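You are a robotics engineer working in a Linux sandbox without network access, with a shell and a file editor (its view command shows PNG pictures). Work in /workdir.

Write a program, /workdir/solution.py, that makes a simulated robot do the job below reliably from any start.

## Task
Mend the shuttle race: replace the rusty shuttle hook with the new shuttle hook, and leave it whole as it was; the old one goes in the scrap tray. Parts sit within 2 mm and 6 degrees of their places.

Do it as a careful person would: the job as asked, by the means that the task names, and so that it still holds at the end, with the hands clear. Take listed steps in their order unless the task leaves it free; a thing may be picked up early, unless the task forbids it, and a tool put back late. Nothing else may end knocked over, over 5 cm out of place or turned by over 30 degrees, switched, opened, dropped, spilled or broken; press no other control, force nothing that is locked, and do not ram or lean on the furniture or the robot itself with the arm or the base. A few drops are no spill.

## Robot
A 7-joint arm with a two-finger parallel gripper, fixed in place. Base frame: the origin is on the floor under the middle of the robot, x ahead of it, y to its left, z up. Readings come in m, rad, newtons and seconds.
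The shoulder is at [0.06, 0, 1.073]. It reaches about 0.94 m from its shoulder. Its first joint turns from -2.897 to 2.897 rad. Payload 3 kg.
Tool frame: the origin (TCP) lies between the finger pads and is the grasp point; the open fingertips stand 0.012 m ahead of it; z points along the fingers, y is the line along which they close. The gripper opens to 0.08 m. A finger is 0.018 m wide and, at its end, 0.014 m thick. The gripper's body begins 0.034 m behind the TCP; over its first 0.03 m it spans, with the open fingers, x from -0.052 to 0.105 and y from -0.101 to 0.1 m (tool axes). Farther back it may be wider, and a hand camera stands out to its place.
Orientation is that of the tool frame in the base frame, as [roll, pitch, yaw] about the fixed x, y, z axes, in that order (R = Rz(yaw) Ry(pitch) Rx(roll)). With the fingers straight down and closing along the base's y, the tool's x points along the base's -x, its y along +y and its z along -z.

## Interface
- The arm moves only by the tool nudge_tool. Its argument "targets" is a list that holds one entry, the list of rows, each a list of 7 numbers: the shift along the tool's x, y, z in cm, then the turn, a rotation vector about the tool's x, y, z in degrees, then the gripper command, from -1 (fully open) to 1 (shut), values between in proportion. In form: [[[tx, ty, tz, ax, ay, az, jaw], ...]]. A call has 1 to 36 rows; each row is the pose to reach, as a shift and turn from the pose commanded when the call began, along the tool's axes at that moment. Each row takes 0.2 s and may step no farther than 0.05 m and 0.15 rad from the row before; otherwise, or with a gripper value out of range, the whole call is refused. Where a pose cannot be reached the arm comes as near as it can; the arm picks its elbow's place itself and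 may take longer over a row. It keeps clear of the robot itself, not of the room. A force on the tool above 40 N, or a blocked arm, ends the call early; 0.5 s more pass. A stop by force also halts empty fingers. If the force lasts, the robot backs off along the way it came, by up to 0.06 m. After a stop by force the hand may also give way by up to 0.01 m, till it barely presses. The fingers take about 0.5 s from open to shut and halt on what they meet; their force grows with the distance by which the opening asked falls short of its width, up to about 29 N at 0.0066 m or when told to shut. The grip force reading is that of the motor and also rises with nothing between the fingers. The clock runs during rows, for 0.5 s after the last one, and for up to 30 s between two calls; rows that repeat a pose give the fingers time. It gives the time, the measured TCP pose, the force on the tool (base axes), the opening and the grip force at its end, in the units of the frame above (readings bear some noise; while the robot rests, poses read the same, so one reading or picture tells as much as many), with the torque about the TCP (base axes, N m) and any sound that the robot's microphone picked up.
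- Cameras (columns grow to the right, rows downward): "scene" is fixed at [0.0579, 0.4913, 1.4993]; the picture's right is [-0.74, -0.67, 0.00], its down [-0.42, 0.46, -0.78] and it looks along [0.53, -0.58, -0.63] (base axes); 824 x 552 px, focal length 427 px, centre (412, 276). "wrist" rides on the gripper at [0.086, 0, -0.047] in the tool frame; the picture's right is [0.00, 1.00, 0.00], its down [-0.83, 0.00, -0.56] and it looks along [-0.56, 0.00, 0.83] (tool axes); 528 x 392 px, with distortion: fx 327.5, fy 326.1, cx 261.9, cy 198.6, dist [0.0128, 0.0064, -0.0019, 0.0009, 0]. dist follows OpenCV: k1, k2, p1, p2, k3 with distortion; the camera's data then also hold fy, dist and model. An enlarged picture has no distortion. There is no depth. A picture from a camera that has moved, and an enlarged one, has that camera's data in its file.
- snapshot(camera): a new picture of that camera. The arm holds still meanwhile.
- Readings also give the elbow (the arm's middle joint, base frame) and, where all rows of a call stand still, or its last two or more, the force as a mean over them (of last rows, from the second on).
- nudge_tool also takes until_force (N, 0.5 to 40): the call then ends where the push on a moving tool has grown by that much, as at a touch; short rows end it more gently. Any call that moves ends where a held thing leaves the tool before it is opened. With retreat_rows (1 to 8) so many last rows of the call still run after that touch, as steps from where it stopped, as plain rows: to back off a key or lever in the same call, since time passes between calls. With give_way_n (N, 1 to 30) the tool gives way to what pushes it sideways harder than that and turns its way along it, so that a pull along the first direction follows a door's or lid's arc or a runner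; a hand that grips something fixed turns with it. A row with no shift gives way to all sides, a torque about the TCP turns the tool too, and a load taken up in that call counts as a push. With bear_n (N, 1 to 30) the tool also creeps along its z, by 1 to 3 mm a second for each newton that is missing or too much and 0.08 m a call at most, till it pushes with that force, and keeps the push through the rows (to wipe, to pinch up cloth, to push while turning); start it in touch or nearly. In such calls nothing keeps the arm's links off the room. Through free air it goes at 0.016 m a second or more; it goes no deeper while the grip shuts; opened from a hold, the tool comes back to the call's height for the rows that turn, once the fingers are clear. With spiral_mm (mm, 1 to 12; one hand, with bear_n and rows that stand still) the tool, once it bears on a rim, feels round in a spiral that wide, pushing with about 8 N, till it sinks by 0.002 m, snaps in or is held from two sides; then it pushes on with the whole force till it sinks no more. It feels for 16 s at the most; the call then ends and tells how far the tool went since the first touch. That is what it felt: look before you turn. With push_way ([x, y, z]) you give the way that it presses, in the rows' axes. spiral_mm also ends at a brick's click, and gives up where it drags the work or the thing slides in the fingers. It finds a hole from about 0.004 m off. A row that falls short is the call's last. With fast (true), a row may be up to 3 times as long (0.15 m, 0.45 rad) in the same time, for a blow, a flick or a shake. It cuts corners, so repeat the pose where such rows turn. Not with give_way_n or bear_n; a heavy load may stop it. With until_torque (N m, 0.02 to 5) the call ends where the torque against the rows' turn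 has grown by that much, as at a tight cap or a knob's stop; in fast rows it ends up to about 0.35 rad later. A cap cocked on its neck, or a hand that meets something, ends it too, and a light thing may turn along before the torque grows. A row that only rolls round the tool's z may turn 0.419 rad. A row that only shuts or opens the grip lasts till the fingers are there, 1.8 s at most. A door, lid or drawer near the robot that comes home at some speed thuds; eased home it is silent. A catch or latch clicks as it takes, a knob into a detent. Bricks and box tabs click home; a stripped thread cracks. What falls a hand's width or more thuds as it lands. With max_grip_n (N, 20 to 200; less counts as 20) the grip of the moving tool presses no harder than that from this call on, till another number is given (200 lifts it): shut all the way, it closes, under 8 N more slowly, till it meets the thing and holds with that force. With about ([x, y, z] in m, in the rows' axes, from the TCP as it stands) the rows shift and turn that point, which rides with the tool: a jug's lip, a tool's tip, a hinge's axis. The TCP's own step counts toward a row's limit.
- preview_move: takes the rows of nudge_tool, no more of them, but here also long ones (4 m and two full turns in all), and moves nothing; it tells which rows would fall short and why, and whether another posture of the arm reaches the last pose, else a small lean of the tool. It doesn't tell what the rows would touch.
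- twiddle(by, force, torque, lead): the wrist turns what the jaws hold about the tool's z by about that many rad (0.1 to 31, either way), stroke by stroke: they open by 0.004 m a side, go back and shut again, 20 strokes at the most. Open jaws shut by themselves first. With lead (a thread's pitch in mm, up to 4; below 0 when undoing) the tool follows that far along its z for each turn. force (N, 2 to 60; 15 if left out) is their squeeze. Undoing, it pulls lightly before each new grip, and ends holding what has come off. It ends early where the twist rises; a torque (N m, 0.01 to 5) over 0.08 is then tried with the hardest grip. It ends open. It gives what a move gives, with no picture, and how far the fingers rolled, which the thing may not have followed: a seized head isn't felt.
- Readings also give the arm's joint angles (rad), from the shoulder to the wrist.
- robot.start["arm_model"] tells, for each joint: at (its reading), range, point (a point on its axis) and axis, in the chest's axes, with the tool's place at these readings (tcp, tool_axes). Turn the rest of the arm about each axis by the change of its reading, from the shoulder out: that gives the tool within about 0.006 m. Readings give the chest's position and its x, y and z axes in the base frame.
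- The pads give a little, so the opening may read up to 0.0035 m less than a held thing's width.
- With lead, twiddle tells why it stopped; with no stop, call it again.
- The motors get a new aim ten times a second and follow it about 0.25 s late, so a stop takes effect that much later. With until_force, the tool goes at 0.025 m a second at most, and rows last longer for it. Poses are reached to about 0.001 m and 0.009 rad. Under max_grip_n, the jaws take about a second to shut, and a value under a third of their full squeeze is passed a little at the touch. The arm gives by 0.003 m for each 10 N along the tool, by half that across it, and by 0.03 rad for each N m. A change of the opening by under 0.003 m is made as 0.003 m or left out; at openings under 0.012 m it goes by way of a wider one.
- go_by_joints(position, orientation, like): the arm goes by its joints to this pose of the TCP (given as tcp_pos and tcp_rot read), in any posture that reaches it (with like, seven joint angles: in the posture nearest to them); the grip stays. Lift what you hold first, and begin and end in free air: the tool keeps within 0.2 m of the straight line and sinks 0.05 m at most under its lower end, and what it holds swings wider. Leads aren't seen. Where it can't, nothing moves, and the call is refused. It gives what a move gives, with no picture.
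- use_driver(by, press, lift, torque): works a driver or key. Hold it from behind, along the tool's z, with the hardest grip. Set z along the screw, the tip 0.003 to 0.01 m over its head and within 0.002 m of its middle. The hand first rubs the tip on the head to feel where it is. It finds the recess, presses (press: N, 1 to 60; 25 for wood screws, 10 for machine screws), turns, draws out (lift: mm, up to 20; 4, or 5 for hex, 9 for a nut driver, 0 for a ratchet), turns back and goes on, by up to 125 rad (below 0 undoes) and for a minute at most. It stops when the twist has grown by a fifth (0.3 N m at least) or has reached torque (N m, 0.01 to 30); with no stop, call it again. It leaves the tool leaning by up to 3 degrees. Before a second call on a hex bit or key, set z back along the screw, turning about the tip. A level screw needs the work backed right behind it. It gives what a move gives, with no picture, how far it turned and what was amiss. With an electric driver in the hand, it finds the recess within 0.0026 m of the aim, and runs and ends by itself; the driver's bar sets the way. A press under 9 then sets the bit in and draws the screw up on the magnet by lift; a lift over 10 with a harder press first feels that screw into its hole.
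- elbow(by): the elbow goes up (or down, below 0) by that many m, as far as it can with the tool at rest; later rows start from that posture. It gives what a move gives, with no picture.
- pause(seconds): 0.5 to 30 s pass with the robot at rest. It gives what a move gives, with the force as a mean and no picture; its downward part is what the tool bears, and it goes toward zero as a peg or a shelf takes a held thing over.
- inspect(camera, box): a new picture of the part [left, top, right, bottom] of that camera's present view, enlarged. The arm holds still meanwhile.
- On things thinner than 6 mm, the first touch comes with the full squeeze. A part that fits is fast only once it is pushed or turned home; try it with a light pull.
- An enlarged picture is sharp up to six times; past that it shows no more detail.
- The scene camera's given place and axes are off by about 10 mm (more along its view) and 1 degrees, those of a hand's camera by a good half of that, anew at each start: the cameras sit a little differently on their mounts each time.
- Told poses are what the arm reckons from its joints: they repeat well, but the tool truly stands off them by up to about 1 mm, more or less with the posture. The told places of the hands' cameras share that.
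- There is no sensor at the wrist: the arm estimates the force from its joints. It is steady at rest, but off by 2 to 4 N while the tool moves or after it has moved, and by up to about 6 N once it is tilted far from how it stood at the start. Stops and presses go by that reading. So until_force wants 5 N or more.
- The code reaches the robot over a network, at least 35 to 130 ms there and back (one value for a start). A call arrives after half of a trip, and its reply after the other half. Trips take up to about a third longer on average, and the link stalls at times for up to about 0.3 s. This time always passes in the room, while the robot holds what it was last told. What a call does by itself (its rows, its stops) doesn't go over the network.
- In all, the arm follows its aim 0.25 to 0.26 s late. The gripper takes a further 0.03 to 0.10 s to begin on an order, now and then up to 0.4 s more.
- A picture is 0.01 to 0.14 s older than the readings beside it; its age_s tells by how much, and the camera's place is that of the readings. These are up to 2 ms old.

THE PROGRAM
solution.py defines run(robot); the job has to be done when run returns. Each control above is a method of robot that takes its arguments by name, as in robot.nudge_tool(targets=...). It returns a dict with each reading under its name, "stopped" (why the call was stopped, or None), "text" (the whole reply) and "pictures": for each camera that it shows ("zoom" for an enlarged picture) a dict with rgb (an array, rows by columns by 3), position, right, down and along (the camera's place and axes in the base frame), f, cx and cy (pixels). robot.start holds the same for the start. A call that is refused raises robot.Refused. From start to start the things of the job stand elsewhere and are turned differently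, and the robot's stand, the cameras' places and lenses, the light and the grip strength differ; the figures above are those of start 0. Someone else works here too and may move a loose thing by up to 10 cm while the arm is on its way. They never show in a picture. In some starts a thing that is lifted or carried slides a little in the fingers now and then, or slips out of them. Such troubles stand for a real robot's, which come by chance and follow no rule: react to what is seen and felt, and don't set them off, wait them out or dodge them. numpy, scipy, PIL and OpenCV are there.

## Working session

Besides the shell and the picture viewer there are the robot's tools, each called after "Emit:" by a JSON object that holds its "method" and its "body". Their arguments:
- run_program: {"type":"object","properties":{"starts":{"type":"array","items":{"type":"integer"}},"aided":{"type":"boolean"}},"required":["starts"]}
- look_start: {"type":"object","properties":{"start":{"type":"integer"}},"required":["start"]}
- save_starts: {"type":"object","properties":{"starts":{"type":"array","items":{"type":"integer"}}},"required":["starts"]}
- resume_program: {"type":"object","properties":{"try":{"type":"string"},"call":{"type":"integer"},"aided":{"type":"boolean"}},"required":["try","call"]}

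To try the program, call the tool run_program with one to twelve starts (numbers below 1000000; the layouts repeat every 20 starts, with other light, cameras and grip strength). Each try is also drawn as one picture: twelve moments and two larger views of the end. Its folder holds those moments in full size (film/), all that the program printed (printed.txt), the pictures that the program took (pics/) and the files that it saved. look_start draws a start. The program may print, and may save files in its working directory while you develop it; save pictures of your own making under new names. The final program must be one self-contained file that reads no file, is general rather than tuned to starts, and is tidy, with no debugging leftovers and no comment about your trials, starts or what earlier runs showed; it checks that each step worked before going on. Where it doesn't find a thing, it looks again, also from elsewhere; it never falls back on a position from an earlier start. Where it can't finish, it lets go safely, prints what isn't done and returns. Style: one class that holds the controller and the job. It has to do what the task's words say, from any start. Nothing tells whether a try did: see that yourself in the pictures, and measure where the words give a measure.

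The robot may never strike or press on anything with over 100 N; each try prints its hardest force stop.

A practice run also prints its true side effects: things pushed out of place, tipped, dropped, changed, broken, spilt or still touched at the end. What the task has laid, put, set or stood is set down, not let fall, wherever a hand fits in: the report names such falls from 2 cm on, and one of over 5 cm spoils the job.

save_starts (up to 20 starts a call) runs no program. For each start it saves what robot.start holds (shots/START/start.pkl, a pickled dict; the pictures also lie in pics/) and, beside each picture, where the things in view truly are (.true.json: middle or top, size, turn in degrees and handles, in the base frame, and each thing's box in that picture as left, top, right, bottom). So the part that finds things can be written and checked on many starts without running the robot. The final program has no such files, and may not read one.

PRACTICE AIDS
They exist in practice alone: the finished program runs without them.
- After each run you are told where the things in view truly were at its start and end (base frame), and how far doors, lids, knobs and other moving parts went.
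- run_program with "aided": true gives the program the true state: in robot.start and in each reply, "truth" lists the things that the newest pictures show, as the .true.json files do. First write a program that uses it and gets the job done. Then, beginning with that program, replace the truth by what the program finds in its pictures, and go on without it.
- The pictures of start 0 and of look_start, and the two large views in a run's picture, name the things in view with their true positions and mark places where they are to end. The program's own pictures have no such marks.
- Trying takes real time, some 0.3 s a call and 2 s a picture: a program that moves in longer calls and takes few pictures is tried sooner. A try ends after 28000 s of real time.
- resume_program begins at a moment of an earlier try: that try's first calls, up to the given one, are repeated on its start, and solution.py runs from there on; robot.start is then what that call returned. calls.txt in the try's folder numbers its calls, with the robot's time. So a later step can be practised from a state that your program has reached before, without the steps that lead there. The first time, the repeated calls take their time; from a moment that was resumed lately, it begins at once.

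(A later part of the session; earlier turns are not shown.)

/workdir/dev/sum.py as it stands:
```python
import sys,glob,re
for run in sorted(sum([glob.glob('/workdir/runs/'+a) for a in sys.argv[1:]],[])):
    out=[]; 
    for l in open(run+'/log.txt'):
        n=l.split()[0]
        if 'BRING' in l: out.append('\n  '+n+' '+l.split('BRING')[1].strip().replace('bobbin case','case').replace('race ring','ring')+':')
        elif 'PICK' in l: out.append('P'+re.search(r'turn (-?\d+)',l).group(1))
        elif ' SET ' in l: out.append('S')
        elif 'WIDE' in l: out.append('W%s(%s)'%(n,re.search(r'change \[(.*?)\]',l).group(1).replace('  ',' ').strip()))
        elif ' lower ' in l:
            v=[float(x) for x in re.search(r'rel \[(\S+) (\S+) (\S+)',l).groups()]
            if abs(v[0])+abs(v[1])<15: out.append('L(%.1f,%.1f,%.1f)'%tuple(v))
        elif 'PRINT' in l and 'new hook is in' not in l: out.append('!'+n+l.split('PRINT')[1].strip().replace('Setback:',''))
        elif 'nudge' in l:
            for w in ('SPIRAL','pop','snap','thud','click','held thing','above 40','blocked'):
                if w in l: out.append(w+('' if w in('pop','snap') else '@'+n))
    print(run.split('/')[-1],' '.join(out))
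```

```bash
cd /workdir; python3 dev/sum.py '039*' | grep -v '^ *[0-9]* [a-z ]*: P-\?[0-9]* \(pop \)\?\(S \|L([^)]*) \(snap \?\)\?\)$' | cut -c1-250; awk '$1>=138 && $1<=175' runs/039_start68/log.txt | grep -v ' spot .* \(10\|15\|40\|55\) \[' | cut -c1-200 | head -60
```

```text
039_start145 
  177 case race: P-12 L(0.6,-0.2,11.0) SPIRAL@198 snap
039_start18 
  83 rusty hook tray: P-0 W95(-0.23 0.05 0.15) S 
  103 new hook race: P0 L(-0.1,-0.2,4.1) L(0.3,0.2,4.7) L(0.1,-0.5,0.7) 
039_start41 
  79 rusty hook tray: P-0 W90(0.18 -0.12 1.77) S 
039_start45 
  103 new hook race: !105 the new hook is not where it was. P-0 L(-0.1,0.6,5.4) L(-0.4,-0.1,4.1) L(-0.3,-0.6,0.1) 
  198 case race: P-12 L(0.5,-0.1,11.2) SPIRAL@214 W217(1.71 -0.01 -0.62) S P-12 L(0.1,0.1,1.1) snap
039_start59 
  166 case race: P-12 L(1.0,-0.5,10.9) SPIRAL@186 snap
039_start60 
  100 new hook race: !102 the new hook is not where it was. !113 the new hook lies out of reach. !118 the new hook lies out of reach. !123 the new hook lies out of reach. !128 the new hook lies out of reach. !135 the new hook lies out of reach. !140 
039_start62 
  82 rusty hook tray: P-0 W94(-0.06 -0.06 -0.08) S 
  102 new hook race: P-52 S P0 L(-0.2,-0.2,-0.1) 
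039_start68 
  159 bobbin race: P54 !171 the race block is not where it was. S P-54 !198 the race block is not where it was. S P-54 !223 the race block is not where it was. S P-54 !249 the race block is not where it was. S P-54 !273 the race block is not where it
039_start75 
039_start81 
  84 rusty hook tray: P0 W95(-0.1  0.03 0.06) S 
  122 ring race: P30 held thing@133 !133 the race ring slipped out of the fingers. !153 the race ring was not found. !172 the race ring was not found. !191 the race ring was not found. !210 the race ring was not found. !229 the race ring was not foun
039_start95 
  77 rusty hook tray: P-0 W89(-0.32 0.  0.16) S 
039_start99 
  77 rusty hook tray: P-0 W88(-0.22 -0.06 0.07) S 
138 178.4   look [413.2 342.9 791.0 y-18.3 t0.2]
138 178.4  hold 138  race ring grip [-0.16 -0.12 13.17] change [ 0.04 -0.12 -0.01] [-0.    0.03  0.  ] m 0.80 [413.1 343.1 777.8 y41.4 t0.0] TRUE [413.0 343.0 777.0 y41.0 t0]
139 180.3    nudge 6 [-0.02  0.03 -8.5   0.    0.    0.    1.  ]  -> [413.6 343.6 800.3] F [1.0, 0.2, -2.3] w 56.7  
140 182.7    nudge 9 [ -0.05   0.19 -53.05   0.     0.     0.     1.  ]  -> [413.4 343.5 852.8] F [1.3, 0.5, -0.8] w 56.7  
141 183.6    nudge 1 [-0.    0.   -0.55  0.    0.    0.    1.  ]  -> [413.7 343.6 853.6] F [0.9, 0.5, -1.5] w 56.7  
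142 187.4    nudge 5 [ 60.69 -52.95   0.16  -0.11  -0.     0.11   1.  ] feel -> [487.6 374.1 852.8] F [1.0, -0.9, 0.2] w 56.7  
143 188.2    nudge 1 [ 0.08 -0.81 -0.55  0.03 -0.1   0.02  1.  ]  -> [488.5 375.2 853.7] F [0.9, -0.5, 0.6] w 56.7  
144 190.2    nudge 7 [  75.89 -108.93   -0.04    0.03   -0.16    0.02    1.  ]  -> [594.7 454.2 853.2] F [1.3, 0.2, 0.0] w 56.7  
145 190.2   look [594.2 453.4 853.3 y-18.4 t0.4]
145 190.2  hold 145  race ring grip [-0.13 -0.13 13.16] change [ 0.03 -0.01 -0.01] [-0.    0.04  0.  ] m 0.77 [594.1 453.6 840.2 y41.4 t0.3] TRUE [594.0 454.0 839.0 y41.0 t0]
145 190.2  spot 145 block 20 [594.8 454.4 777.8 y41.6 t0.0] m 0.83 rel [0.8 -0.2 -0.7 y0.2 t0.0] TRUE [595.0 454.0 777.0 y41.0 t0]
146 192.1    nudge 4 [ 0.58 -1.03 18.37 -0.24  0.22 -0.24  1.  ] feel -> [595.5 455.9 835.1] F [-0.1, -0.5, 0.8] w 56.7  
147 192.1   look [595.2 454.8 835.2 y-18.4 t0.5]
147 192.1  hold 147  race ring grip [-0.12 -0.12 13.15] change [ 0.01  0.01 -0.01] [-0.01  0.02  0.  ] m 0.78 [595.1 454.9 822.0 y41.3 t0.3] TRUE [595.0 455.0 821.0 y41.0 t0]
148 193.1    nudge 1 [-0.04  0.37  0.    0.    0.    0.    1.  ]  -> [595.5 455.6 834.9] F [0.0, -0.5, 0.5] w 56.7  
149 193.1   look [595.3 454.6 835.2 y-18.4 t0.5]
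149 193.1  hold 149  race ring grip [-0.18 -0.12 13.2 ] change [-0.07  0.    0.05] [-0.   -0.03  0.  ] m 0.78 [595.1 454.7 822.0 y41.3 t0.3] TRUE [595.0 455.0 821.0 y41.0 t0]
150 195.5    nudge 8 [ 0.05 -0.08 11.2   0.    0.    0.    1.  ] feel -> [595.7 455.4 826.4] F [0.4, -0.3, 4.0] w 56.7  
150 195.5  lower race ring True rel [0.4 0.1 1.5 y-0.2 t0.1]
151 196.7    nudge 2 [ 0.    0.    0.    0.    0.    0.   -0.85]  -> [595.9 455.4 824.4] F [0.8, -0.7, 0.6] w 73.5  
152 198.3    nudge 5 [ -0.09   0.16 -45.     0.     0.    -0.    -0.85]  -> [595.4 454.6 869.6] F [0.4, 0.1, 0.3] w 73.5  
153 199.1    nudge 1 [-0.3  -0.59 -0.57  0.2   0.11 -0.1  -0.85]  -> [595.3 455.9 869.5] F [0.7, -0.4, 0.5] w 73.5  
154 199.1   look [594.7 455.5 869.6 y-18.4 t0.3]
154 199.1  spot 154 block 20 [594.7 454.7 778.4 y41.3 t0.0] m 0.65 rel [0.0 0.3 0.6 y-0.2 t0.0] TRUE [595.0 454.0 777.0 y41.0 t0]
154 199.1  spot 154 race ring 20 [594.9 454.9 813.4 y41.3 t0.1] m 0.82 rel [0.3 0.0 35.0 y0.0 t0.0] TRUE [596.0 455.0 812.0 y41.0 t0]
155 200.8    nudge 2 [0.   0.   0.   0.   0.   0.   0.05]  -> [595.4 455.8 869.5] F [0.9, 0.5, -0.4] w 37.5  
156 202.0    nudge 3 [ 0.12  0.02 29.19  0.21  0.11  0.    0.05]  -> [595.4 455.8 840.7] F [1.2, -0.1, 2.0] w 37.5  
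157 203.4    nudge 4 [-0.01  0.03  5.    0.    0.    0.    0.05] feel -> [595.3 456.1 835.8] F [1.6, -0.6, 1.0] w 37.5  
158 205.6    nudge 8 [0.   0.   0.   0.   0.   0.   0.05]  -> [595.4 456.6 833.8] F [1.5, -0.4, 29.1] w 36.9  snap
159 207.4    nudge 6 [  0.12   0.05 -30.     0.     0.     0.     0.05]  -> [593.  453.7 845.9] F [-0.4, 0.3, -0.8] w 37.5  
159 207.4 BRING bobbin race
160 208.3    nudge 1 [-0.03  0.13 -6.22  0.    0.    0.    0.05]  -> [593.  453.5 851.8] F [1.7, 0.4, 0.1] w 37.5  
161 209.7    nudge 4 [-87.13  27.57 -10.32   1.19   0.22   6.13   0.05]  -> [501.9 454.9 863.5] F [1.7, -0.2, 0.1] w 37.5  
162 209.7   look [500.8 454.1 863.5 y-24.4 t0.3]
162 209.7  spot 162 bobbin 20 [500.9 454.1 778.3 y11.6 t0.0] m 0.85  TRUE [502.0 454.0 777.0 y12.0 t0]
162 209.7 PICK bobbin [500.9 454.1 797.3 y-24.4 t0.0] turn 54 room 7.8 reach 94.2
163 211.2    nudge 4 [ 0.01 -0.19 50.25  0.18 -0.19 -0.03  0.1 ]  -> [501.4 455.1 813.6] F [0.4, 0.7, 0.7] w 37.5  
164 212.8    nudge 5 [ 0.25  0.24 16.42 -0.21  0.1   0.11  0.1 ] feel -> [501.2 454.5 796.7] F [0.7, 0.4, 1.3] w 37.5  
165 214.7    nudge 2 [0. 0. 0. 0. 0. 0. 1.]  -> [501.2 454.6 796.9] F [1.1, 0.7, 0.7] w 18.9  
166 214.7   look [500.9 453.7 797.1 y-24.3 t0.3]
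166 214.7  hold 166  bobbin grip [-0.03 -0.16 18.53] change [ 0.16 -0.16 -0.32] [-0.   -0.04 -0.  ] m 0.95 [501.0 453.8 778.6 y11.6 t0.0] TRUE [501.0 454.0 778.0 y12.0 t0]
167 216.6    nudge 6 [ 0.01  0.05 -8.5   0.    0.    0.    1.  ]  -> [501.6 455.  805.1] F [0.6, 0.7, -0.2] w 18.6  
168 219.1    nudge 9 [  0.11   0.3  -53.54   0.     0.     0.     1.  ]  -> [501.8 454.9 858.5] F [1.6, -0.2, -0.3] w 18.6  
169 219.9    nudge 1 [ 0.    0.   -0.14  0.   -0.    0.    1.  ]  -> [501.7 455.1 858.3] F [1.6, -0.3, 0.0] w 18.6  
170 221.5    nudge 5 [ 85.14 -38.76  -0.39   0.02   0.13 -29.7    1.  ]  -> [595.2 454.6 859.7] F [0.7, -0.1, 0.1] w 18.6  
171 221.5   look [594.9 453.4 859.9 y4.7 t0.4]
171 221.5  hold 171  bobbin grip [ 0.08 -0.16 18.44] change [ 0.11  0.   -0.09] [-0.   -0.11 -0.  ] m 0.90 [595.0 453.5 841.5 y40.7 t0.0] TRUE [595.0 454.0 840.0 y41.0 t0]
171 221.5  spot 171 block 20 [595.0 454.4 778.3 y41.4 t0.0] m 0.41 rel [0.1 -0.5 -0.1 y0.0 t0.0] TRUE [595.0 454.0 777.0 y41.0 t0]
171 221.5 PRINT Setback: the race block is not where it was.
171 221.5 RECOVER bobbin
172 223.7    nudge 5 [-75.6   64.47   1.3   -0.02   0.01  -0.69   1.  ]  -> [525.4 383.7 857.8] F [1.6, 0.2, 0.4] w 18.6  
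173 223.7   look [525.3 383.0 857.8 y5.7 t0.2]
173 223.7  hold 173  bobbin grip [ 0.08 -0.17 18.43] change [-0.   -0.01 -0.01] [-0.   -0.07 -0.  ] m 0.94 [525.3 383.1 839.4 y41.7 t0.4] TRUE [526.0 383.0 838.0 y42.0 t0]
173 223.7 SET bobbin [525.0 383.0 778.2 y41.3 t0.0] room 10.5 reach 57.8
174 225.0    nudge 3 [-0.4  -0.06 39.16 -0.16  0.36  0.32  1.  ]  -> [525.2 383.9 818. ] F [0.8, -0.1, 0.7] w 18.6  
175 226.6    nudge 5 [-0.08  0.09 17.45 -0.12 -0.13  0.32  1.  ] feel -> [525.  383.7 800.8] F [1.5, 0.3, 0.6] w 18.6  
```

```bash
cd /workdir && wc -l src/*.py && cat dev/mk.sh && cat src/a_head.py src/b_shapes.py
```

```text
   67 src/a_head.py
   71 src/b_shapes.py
  164 src/c_vision.py
   33 src/d_map.py
  254 src/e_arm.py
  287 src/f_find.py
  238 src/g_job.py
 1114 total
#!/bin/bash
cd /workdir; cat src/*.py > solution.py; for f in "$@"; do cat dev/$f.py >> solution.py; done; python3 -c "import runpy; runpy.run_path('solution.py')" && wc -l solution.py
"""Mend the shuttle race: strip it, scrap the rusty hook, fit the new one and rebuild it.

Lengths are in mm and angles in degrees. A pose is a 4 x 4 matrix. A part's own frame has
its origin on the part's axis, at its underside. An outline is an array of edge points,
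each row a position and the direction of the edge there.
"""
from itertools import cycle
from types import SimpleNamespace

import cv2
import numpy as np
from numpy.linalg import inv, norm
from scipy.spatial.transform import Rotation


def moved(start, change):
    """A pose shifted by change[:3] and turned about its origin by the vector change[3:]."""
    result = start.copy()
    result[:3, 3] += change[:3]
    result[:3, :3] = cv2.Rodrigues(np.radians(np.array(change[3:], float)))[0] @ start[:3, :3]
    return result


def level(x, y, z, yaw=0.0):
    return moved(np.eye(4), [x, y, z, 0, 0, yaw])


def yaw_of(pose):
    return np.degrees(np.arctan2(pose[1, 0], pose[0, 0]))


def tilt_of(pose):
    return np.degrees(np.arccos(min(1.0, abs(pose[2, 2]))))


def wrap(angle):
    return (angle + 180) % 360 - 180


def carried(pose, points):
    return points[..., :3] @ pose[:3, :3].T + pose[:3, 3]


def polar(radius, angle, z):
    return radius * np.cos(np.radians(angle)), radius * np.sin(np.radians(angle)), z


def arc(radius, z, first=0, last=360, at=(0, 0), pitch=1.5):
    count = max(8, int(radius * np.radians(last - first) / pitch))
    t = np.radians(first + (last - first) * (np.arange(count) + 0.5) / count)
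    return np.column_stack([at[0] + radius * np.cos(t), at[1] + radius * np.sin(t), z + 0 * t,
                            -np.sin(t), np.cos(t), 0 * t])


def line(a, b, pitch=1.0):
    span = np.subtract(b, a, dtype=float)
    count = max(2, int(norm(span) / pitch))
    t = (np.arange(count)[:, None] + 0.5) / count
    return np.hstack([a + t * span, np.tile(span / norm(span), (count, 1))])


def mirrored(*pieces):
    """Outline pieces together with their mirror images across x = 0."""
    half = np.vstack(pieces)
    return np.vstack([half, half * [-1, 1, 1, -1, 1, 1]])


PLATE = mirrored(line((54.7, -40, 23.5), (54.7, 40, 23.5), 4), line((28, 41.7, 23.5), (52, 41.7, 23.5), 4),
                 line((0, -41.7, 23.5), (52, -41.7, 23.5), 4))
BLOCK = np.vstack([PLATE, mirrored(
    line((44.3, -7, 26.6), (44.3, 7, 26.6)), line((33, 7.85, 26.6), (43, 7.85, 26.6)),
    line((33, -7.85, 26.6), (43, -7.85, 26.6)), arc(3.9, 28.3, at=(37, 0), pitch=1), arc(0.9, 55.3, at=(7, 33.4)))])
POSTS = mirrored(line((7, 33.4, 24), (7, 33.4, 57), 3))
CUP = arc(21.7, 41)
RING = np.vstack([arc(28, 10, pitch=3), arc(28.8, 9, pitch=3), arc(17.35, 10)])
BOBBIN = np.vstack([arc(10.2, 12, pitch=1), arc(2.9, 12, pitch=0.7)])
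CASE = np.vstack([arc(11.2, 15.1, 112, 428), arc(12.25, 14, 112, 428), mirrored(
    line((3.95, 11.5, 14.7), (2.85, 35, 14.7)), line((0, 37.2, 14.7), (1.5, 37.2, 14.7)),
    line((9, -2, 15.9), (9, 2, 15.9)), line((0, 2.6, 15.9), (8, 2.6, 15.9)), line((0, -2.6, 15.9), (8, -2.6, 15.9)))])
HOOK = np.vstack([arc(20.8, 5, -10, 183), arc(16.55, 5, -10, 171, pitch=3), arc(12.35, 2.8, 142, 348, pitch=1),
                  line(polar(16.55, -12, 5), polar(20.8, -12, 5), 0.5),
                  line(polar(16.55, 172, 5), polar(20.9, 193, 5), 0.7),
                  line(polar(12.35, -6.4, 2.8), polar(16.5, -11.6, 2.8), 0.7),
                  line(polar(12.35, 134, 2.8), polar(16.5, 139, 2.8), 0.7), arc(1.1, 15)])
TRAY = mirrored(line((42.5, -30, 19), (42.5, 30, 19), 3), line((0, 37.5, 19), (35, 37.5, 19), 3),
                line((0, -37.5, 19), (35, -37.5, 19), 3), line((39.5, -30, 19), (39.5, 30, 19), 3),
                line((0, 34.5, 19), (35, 34.5, 19), 3), line((0, -34.5, 19), (35, -34.5, 19), 3))

MOUNT = np.eye(4)
MOUNT[:3, :3] = Rotation.from_euler('xyz', [-34.2, 0, 90], degrees=True).as_matrix()
MOUNT[:3, 3] = 85.6, -0.2, -47.3
PAD = np.vstack([line((9.4, -4.4, 0), (9.4, 7.6, 0), 0.5), line((2, -6, 0), (7, -6, 0)),
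                 line((2, 9.35, 0), (12, 9.35, 0))])
PAD_FACE = np.array([[0, 0, 1, 9], [1, 0, 0, 0], [0, 1, 0, 0], [0, 0, 0, 1.0]])


FINGERS_DOWN = np.diag([1.0, -1, -1, 1])
SHOULDER = np.array([60, 0, 1073.0])
HAND_BOXES = np.array([[[-22, -101, -60], [22, 101, -34]], [[-32, -102, -110], [32, 102, -55]],
                       [[-52, -17, -110], [-22, 17, -37]], [[22, -16, -100], [105, 16, -34]],
                       [[-60, -60, -260], [60, 60, -110]]], float)
MAST = np.array([-160, 172.0])
# The way over the robot's camera mast: bearing, reach and height from the shoulder, lean of the hand, joint angles.
OVER_MAST = ((175, 520, 150, 0, (1.85, -0.4, 1.0, 1.9, 0.35, 1.4, 0.3)),
             (160, 340, 740, 80, (2.8, -0.5, 0, 1.2, 0, 1, 0)),
             (80, 340, 740, 80, (1.4, -0.5, 0, 1.2, 0, 1, 0)),
             (80, 520, 60, 0, (1.4, 0, 0, 2, 0, 1.1, 0)))
BENCH_HEIGHT = 780.0
CARRY_HEIGHT = 62.0
TRAY_FLOOR = 4.0
PLATE_TOP = 24.0
VIEWPOINTS = ((-95, 0), (-135, -30), (-135, 30), (-45, 0), (-185, 0), (-10, -60), (-160, 70), (-10, 60), (-160, -70))

# seat: height in the race; rim: height at which the part lands when it misses the seat;
# grip: height of the TCP on the part; width and gape: finger opening on it and before taking it;
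# turns: hand headings, from the part's -y, that meet a flat and miss the horn; foot: its lower edge;
# press: for a snap fit, the finger opening and the height on the part at which it is pushed home.
PARTS = {
    'bobbin case': SimpleNamespace(
        outline=CASE, foot=arc(12.25, 0.5), round=False, seat=38, rim=51, grip=19, width=23.8, gape=40,
        press=(8, 15.9), turns=(12, -12, 36, -36, 168, -168, 144, -144)),
    'bobbin': SimpleNamespace(
        outline=BOBBIN, foot=arc(10.2, 0.5), round=True, seat=38, rim=51, grip=19, width=19.2, gape=36,
        press=None, turns=range(-162, 180, 36)),
    'race ring': SimpleNamespace(
        outline=RING, foot=arc(28.8, 0.3, pitch=3), round=True, seat=34, rim=41, grip=13.5, width=56.8, gape=74,
        press=(38, 10), turns=range(-170, 180, 20)),
    'new hook': SimpleNamespace(
        outline=HOOK, foot=np.vstack([arc(12.35, 0.3, 150, 340), arc(20.8, 0.3, -10, 183)]), round=False, seat=36,
        rim=41, grip=19, width=3.6, gape=18, press=None, turns=range(-180, 180, 10)),
}
PARTS['rusty hook'] = PARTS['new hook']
THINGS = dict(PARTS, block=SimpleNamespace(outline=BLOCK, round=False),
              tray=SimpleNamespace(outline=TRAY, round=False))
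STEPS = [('bobbin case', 'mat'), ('bobbin', 'mat'), ('race ring', 'mat'), ('rusty hook', 'tray'),
         ('new hook', 'race'), ('race ring', 'race'), ('bobbin', 'race'), ('bobbin case', 'race')]
```

```bash
cd /workdir && cat src/c_vision.py src/d_map.py
```

```text
class ShuttleRace:
    """The controller and the job. A step that goes wrong raises RuntimeError and is tried again."""

    def __init__(self, robot):
        self.robot = robot
        self.lens = inv(MOUNT)
        self.table = BENCH_HEIGHT
        self.at = {}
        self.seated = ['rusty hook', 'race ring', 'bobbin', 'bobbin case']
        self.held, self.grip = None, None
        self.mat, self.free, self.tall = None, None, np.zeros((0, 3))
        self.jaw, self.snapped, self.bias = -1.0, False, np.zeros(3)
        self.viewpoints = cycle(VIEWPOINTS)
        self.read(robot.start)

    # Pictures

    @staticmethod
    def view_of(picture, opening=80.0):
        camera = np.eye(4)
        axes = np.column_stack([picture['right'], picture['down'], picture['along']])
        camera[:3, :3] = Rotation.from_matrix(axes).as_matrix()
        camera[:3, 3] = 1000 * np.asarray(picture['position'])
        return SimpleNamespace(
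            image=cv2.GaussianBlur(picture['rgb'].astype('f4'), (0, 0), 0.9), f=picture['f'],
            centre=np.array([picture['cx'], picture['cy']]) - 0.5, tool=camera @ inv(MOUNT), opening=opening)

    def to_camera(self, view, pose):
        return self.lens @ inv(view.tool) @ pose

    @staticmethod
    def pixels(view, to_camera, points):
        seen = carried(to_camera, points)
        return view.centre + view.f * seen[..., :2] / np.maximum(seen[..., 2:], 1.0)

    @staticmethod
    def sample(view, pixels):
        return cv2.remap(view.image, pixels.astype('f4'), None, cv2.INTER_LINEAR,
                         borderMode=cv2.BORDER_REPLICATE)

    @staticmethod
    def inside(view, pixels, margin=3):
        return ((pixels > margin) & (pixels < np.array(view.image.shape[1::-1]) - 1 - margin)).all(-1)

    @staticmethod
    def finger_boxes(opening):
        half = opening / 2
        right = np.array([[[-9, half, -10], [9, half + 14, 9]], [[-7, half, 9], [7, half + 13, 12]],
                          [[-11, half, -40], [11, half + 26, -8]]])
        left = right.copy()
        left[:, :, 1] = -right[:, ::-1, 1]
        return np.vstack([right, left])

    def unhidden(self, view, pose, points, screens=()):
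        """Which points show in the view, with neither a finger nor a screen (a box in tool axes) before them."""
        eye = inv(self.lens)[:3, 3]
        rays = carried(inv(view.tool) @ pose, points) - eye + 1e-6
        free = self.inside(view, self.pixels(view, self.to_camera(view, pose), points))
        for low, high in [*self.finger_boxes(view.opening), *screens]:
            a, b = (low - 0.5 - eye) / rays, (high + 0.5 - eye) / rays
            free &= np.minimum(a, b).max(-1) > np.minimum(np.maximum(a, b).min(-1), 1.0)
        return free

    def edges(self, view, to_camera, outline, reach):
        """The picture's edges next to an outline, within reach mm: places, normals and weights."""
        at = self.pixels(view, to_camera, outline)
        along = self.pixels(view, to_camera, outline[:, :3] + 0.1 * outline[:, 3:]) - at
        along /= norm(along, axis=1, keepdims=True) + 1e-9
        normal = along[:, ::-1] * [-1, 1]
        span = max(2.0, reach * view.f / carried(to_camera, outline)[:, 2].mean())
        steps = np.arange(-np.ceil(span) - 1.5, np.ceil(span) + 1.6, 0.5)
        across = at[:, None] + normal[:, None] * steps[:, None]
        profile = sum(self.sample(view, across + k * along[:, None]) for k in (-1.5, 0, 1.5)) / 3
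        slope = norm(profile[:, 2:] - profile[:, :-2], axis=-1)
        before, here, after, steps = slope[:, :-2], slope[:, 1:-1], slope[:, 2:], steps[2:-2]
        merit = (here >= before) * (here >= after) * here / (here + 10) * np.exp(-(steps / span) ** 2)
        best = np.arange(len(at)), merit.argmax(1)
        bend = np.minimum(before[best] - 2 * here[best] + after[best], -1e-6)
        offset = steps[best[1]] + np.clip(0.25 * (before[best] - after[best]) / bend, -0.5, 0.5)
        weight = (merit[best] > 0) * self.inside(view, at) * here[best] ** 2 / (here[best] ** 2 + 16)
        return at + normal * offset[:, None], normal, weight, span

    def align(self, sights, spread, reaches, guess=0.0):
        """Fit changes, of about the given spread, that lay outlines on the edges in their pictures.

        sights(change) lists (view, to_camera, outline). Gives the change and each sight's share of matched edge.
        """
        spread = np.array(spread, float)
        change = guess + np.zeros(len(spread))
        for reach in reaches:
            found = [self.edges(*sight, reach) for sight in sights(change)]
            weight = np.concatenate([edge[2] for edge in found])
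            width = np.concatenate([np.full(len(edge[2]), max(0.6, edge[3] / 4)) for edge in found])

            def misfit(trial):
                return np.concatenate([((self.pixels(*sight) - edge[0]) * edge[1]).sum(1)
                                       for sight, edge in zip(sights(trial), found)])

            error = misfit(change)
            slope = np.column_stack([(misfit(change + 0.01 * unit) - error) / 0.01 for unit in np.eye(len(change))])
            step = 0 * change
            for _ in range(6):
                trust = weight / (1 + ((error + slope @ step) / width) ** 2) / width ** 2 / 4
                step = np.linalg.solve(slope.T * trust @ slope + np.diag(spread ** -2),
                                       -slope.T @ (trust * error) - change / spread ** 2)
            change = change + step
        matched = weight * np.exp(-(misfit(change) / 1.2) ** 2)
        ends = np.cumsum([len(edge[2]) for edge in found])[:-1]
        return change, [part.mean() for part in np.split(matched, ends)]

    def flat(self, view, pose, half, cell):
        """The view laid out on the x-y plane of a pose, and where it really shows that plane."""
        axis = np.arange(-half, half + cell / 2, cell)
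        points = np.stack([*np.meshgrid(axis, axis), np.zeros((len(axis), len(axis)))], -1)
        pixels = self.pixels(view, self.to_camera(view, pose), points)
        return self.sample(view, pixels), self.inside(view, pixels), points

    def scan(self, view, outline, about, radius, yaws, count=3):
        """The poses in the plane of about, within radius of it, at which an outline fits the view best."""
        height = np.median(outline[:, 2])
        outline = outline[abs(outline[:, 2] - height) < 4]
        plane = about @ level(0, 0, height)
        cell = max(0.4, 0.8 * norm(self.to_camera(view, plane)[:3, 3]) / view.f, radius / 150)
        size = int(norm(outline[:, :2], axis=1).max() / cell) + 2
        image, shown, points = self.flat(view, plane, radius + size * cell, cell)
        gradient = cv2.Sobel(image, -1, 1, 0) + 1j * cv2.Sobel(image, -1, 0, 1)
        field = shown * (gradient ** 2).sum(-1) / ((abs(gradient) ** 2).sum(-1) + 30 ** 2)
        field = cv2.GaussianBlur(np.dstack([field.real, field.imag]).astype('f4'), (0, 0), 0.7)
        scores = []
        for yaw in yaws:
            turned = level(0, 0, 0, yaw)
            column, row = np.rint(carried(turned, outline)[:, :2] / cell).astype(int).T + size
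            double = 2 * np.arctan2(*carried(turned, outline[:, 3:])[:, 1::-1].T)
            template = np.zeros((2 * size + 1, 2 * size + 1, 2), 'f4')
            np.add.at(template, (row, column), -np.column_stack([np.cos(double), np.sin(double)]) / len(row))
            scores.append(cv2.matchTemplate(field, template, cv2.TM_CCORR))
        best, which = np.max(scores, 0), np.argmax(scores, 0)
        points = points[size:-size, size:-size]
        poses = []
        for _ in range(count):
            peak = np.unravel_index(best.argmax(), best.shape)
            poses.append(about @ level(*points[peak], yaws[which[peak]]))
            best[norm(points - points[peak], axis=-1) < max(2.0, radius / 20)] = -1
        return poses

    def refine(self, view, outline, pose, spread, reaches=(1.5, 0.8, 0.5, 0.3, 0.3), screens=(), axes=np.eye(4)):
        """A pose fitted to one view, and its share of matched edge. The spread counts along axes."""
        shown = self.unhidden(view, pose, outline, screens)
        if shown.mean() < 0.2:
            return pose, 0.0
        start, to_camera = inv(axes) @ pose, self.to_camera(view, axes)
        change, (match,) = self.align(lambda d: [(view, to_camera @ moved(start, d), outline[shown])], spread, reaches)
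        return axes @ moved(start, change), match

    @staticmethod
    def best_fit(fit, starts):
        """The best result of fit(start), over the starts and over small steps from the best of them."""
        best = max(map(fit, starts), key=lambda result: result[1])
        nearby = [fit(best[0] @ level(*polar(0.9, angle, 0))) for angle in range(0, 360, 90)]
        return max([best, *nearby], key=lambda result: result[1])

    @staticmethod
    def pad_outline(opening):
        return mirrored(PAD + [opening / 2, 0, 0, 0, 0, 0])

    def tall_things(self, views, table):
        """Points of whatever stands more than 30 mm over the table, by stereo between the views."""
        first = views[0]
        rows, columns = np.indices(first.image.shape[:2])
        to_base = inv(self.to_camera(first, np.eye(4)))
        pixels = np.dstack([columns, rows])
        rays = np.dstack([(pixels - first.centre) / first.f, np.ones(rows.shape)]) @ to_base[:3, :3].T
        eye = to_base[:3, 3]
        details = [SimpleNamespace(image=view.image - cv2.GaussianBlur(view.image, (0, 0), 4)) for view in views]
        heights = np.array([-1e5, -1000, 0, 300, 500, 600, 660, 700, *(table + np.arange(-50, 200, 6.0))])
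        costs = []
        for z in heights:
            points = eye + rays * ((z - eye[2]) / np.minimum(rays[..., 2:], -0.05))
            cost = 0
            for view, detail in zip(views[1:], details[1:]):
                there = self.pixels(view, self.to_camera(view, np.eye(4)), points)
                gap = abs(self.sample(detail, there) - details[0].image).mean(-1)
                cost = cost + cv2.blur(np.where(self.inside(view, there), gap, 4).astype('f4'), (7, 7))
            costs.append(cost / (len(views) - 1))
        costs = np.array(costs)
        z, best, low = heights[costs.argmin(0)], costs.min(0), costs[heights < table + 20].min(0)
        sure = (z > table + 30) & (low > 2.2 * best + 1)
        sure &= abs(z - cv2.medianBlur(z.astype('f4'), 5)) < 7
        sure = cv2.morphologyEx(sure.astype('u1'), cv2.MORPH_OPEN, np.ones((3, 3), 'u1')) > 0
        points = (eye + rays * ((z - eye[2]) / np.minimum(rays[..., 2], -0.05))[..., None])[sure]
        cells, counts = np.unique(np.rint(points / 6), axis=0, return_counts=True)
        return 6 * cells[counts >= 4]

    @staticmethod
    def is_green(colours):
        hue, saturation, value = np.moveaxis(cv2.cvtColor(colours / np.float32(255), cv2.COLOR_RGB2HSV), -1, 0)
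        return (hue > 104) & (hue < 184) & (saturation > 0.2) & (value < 0.6)
```

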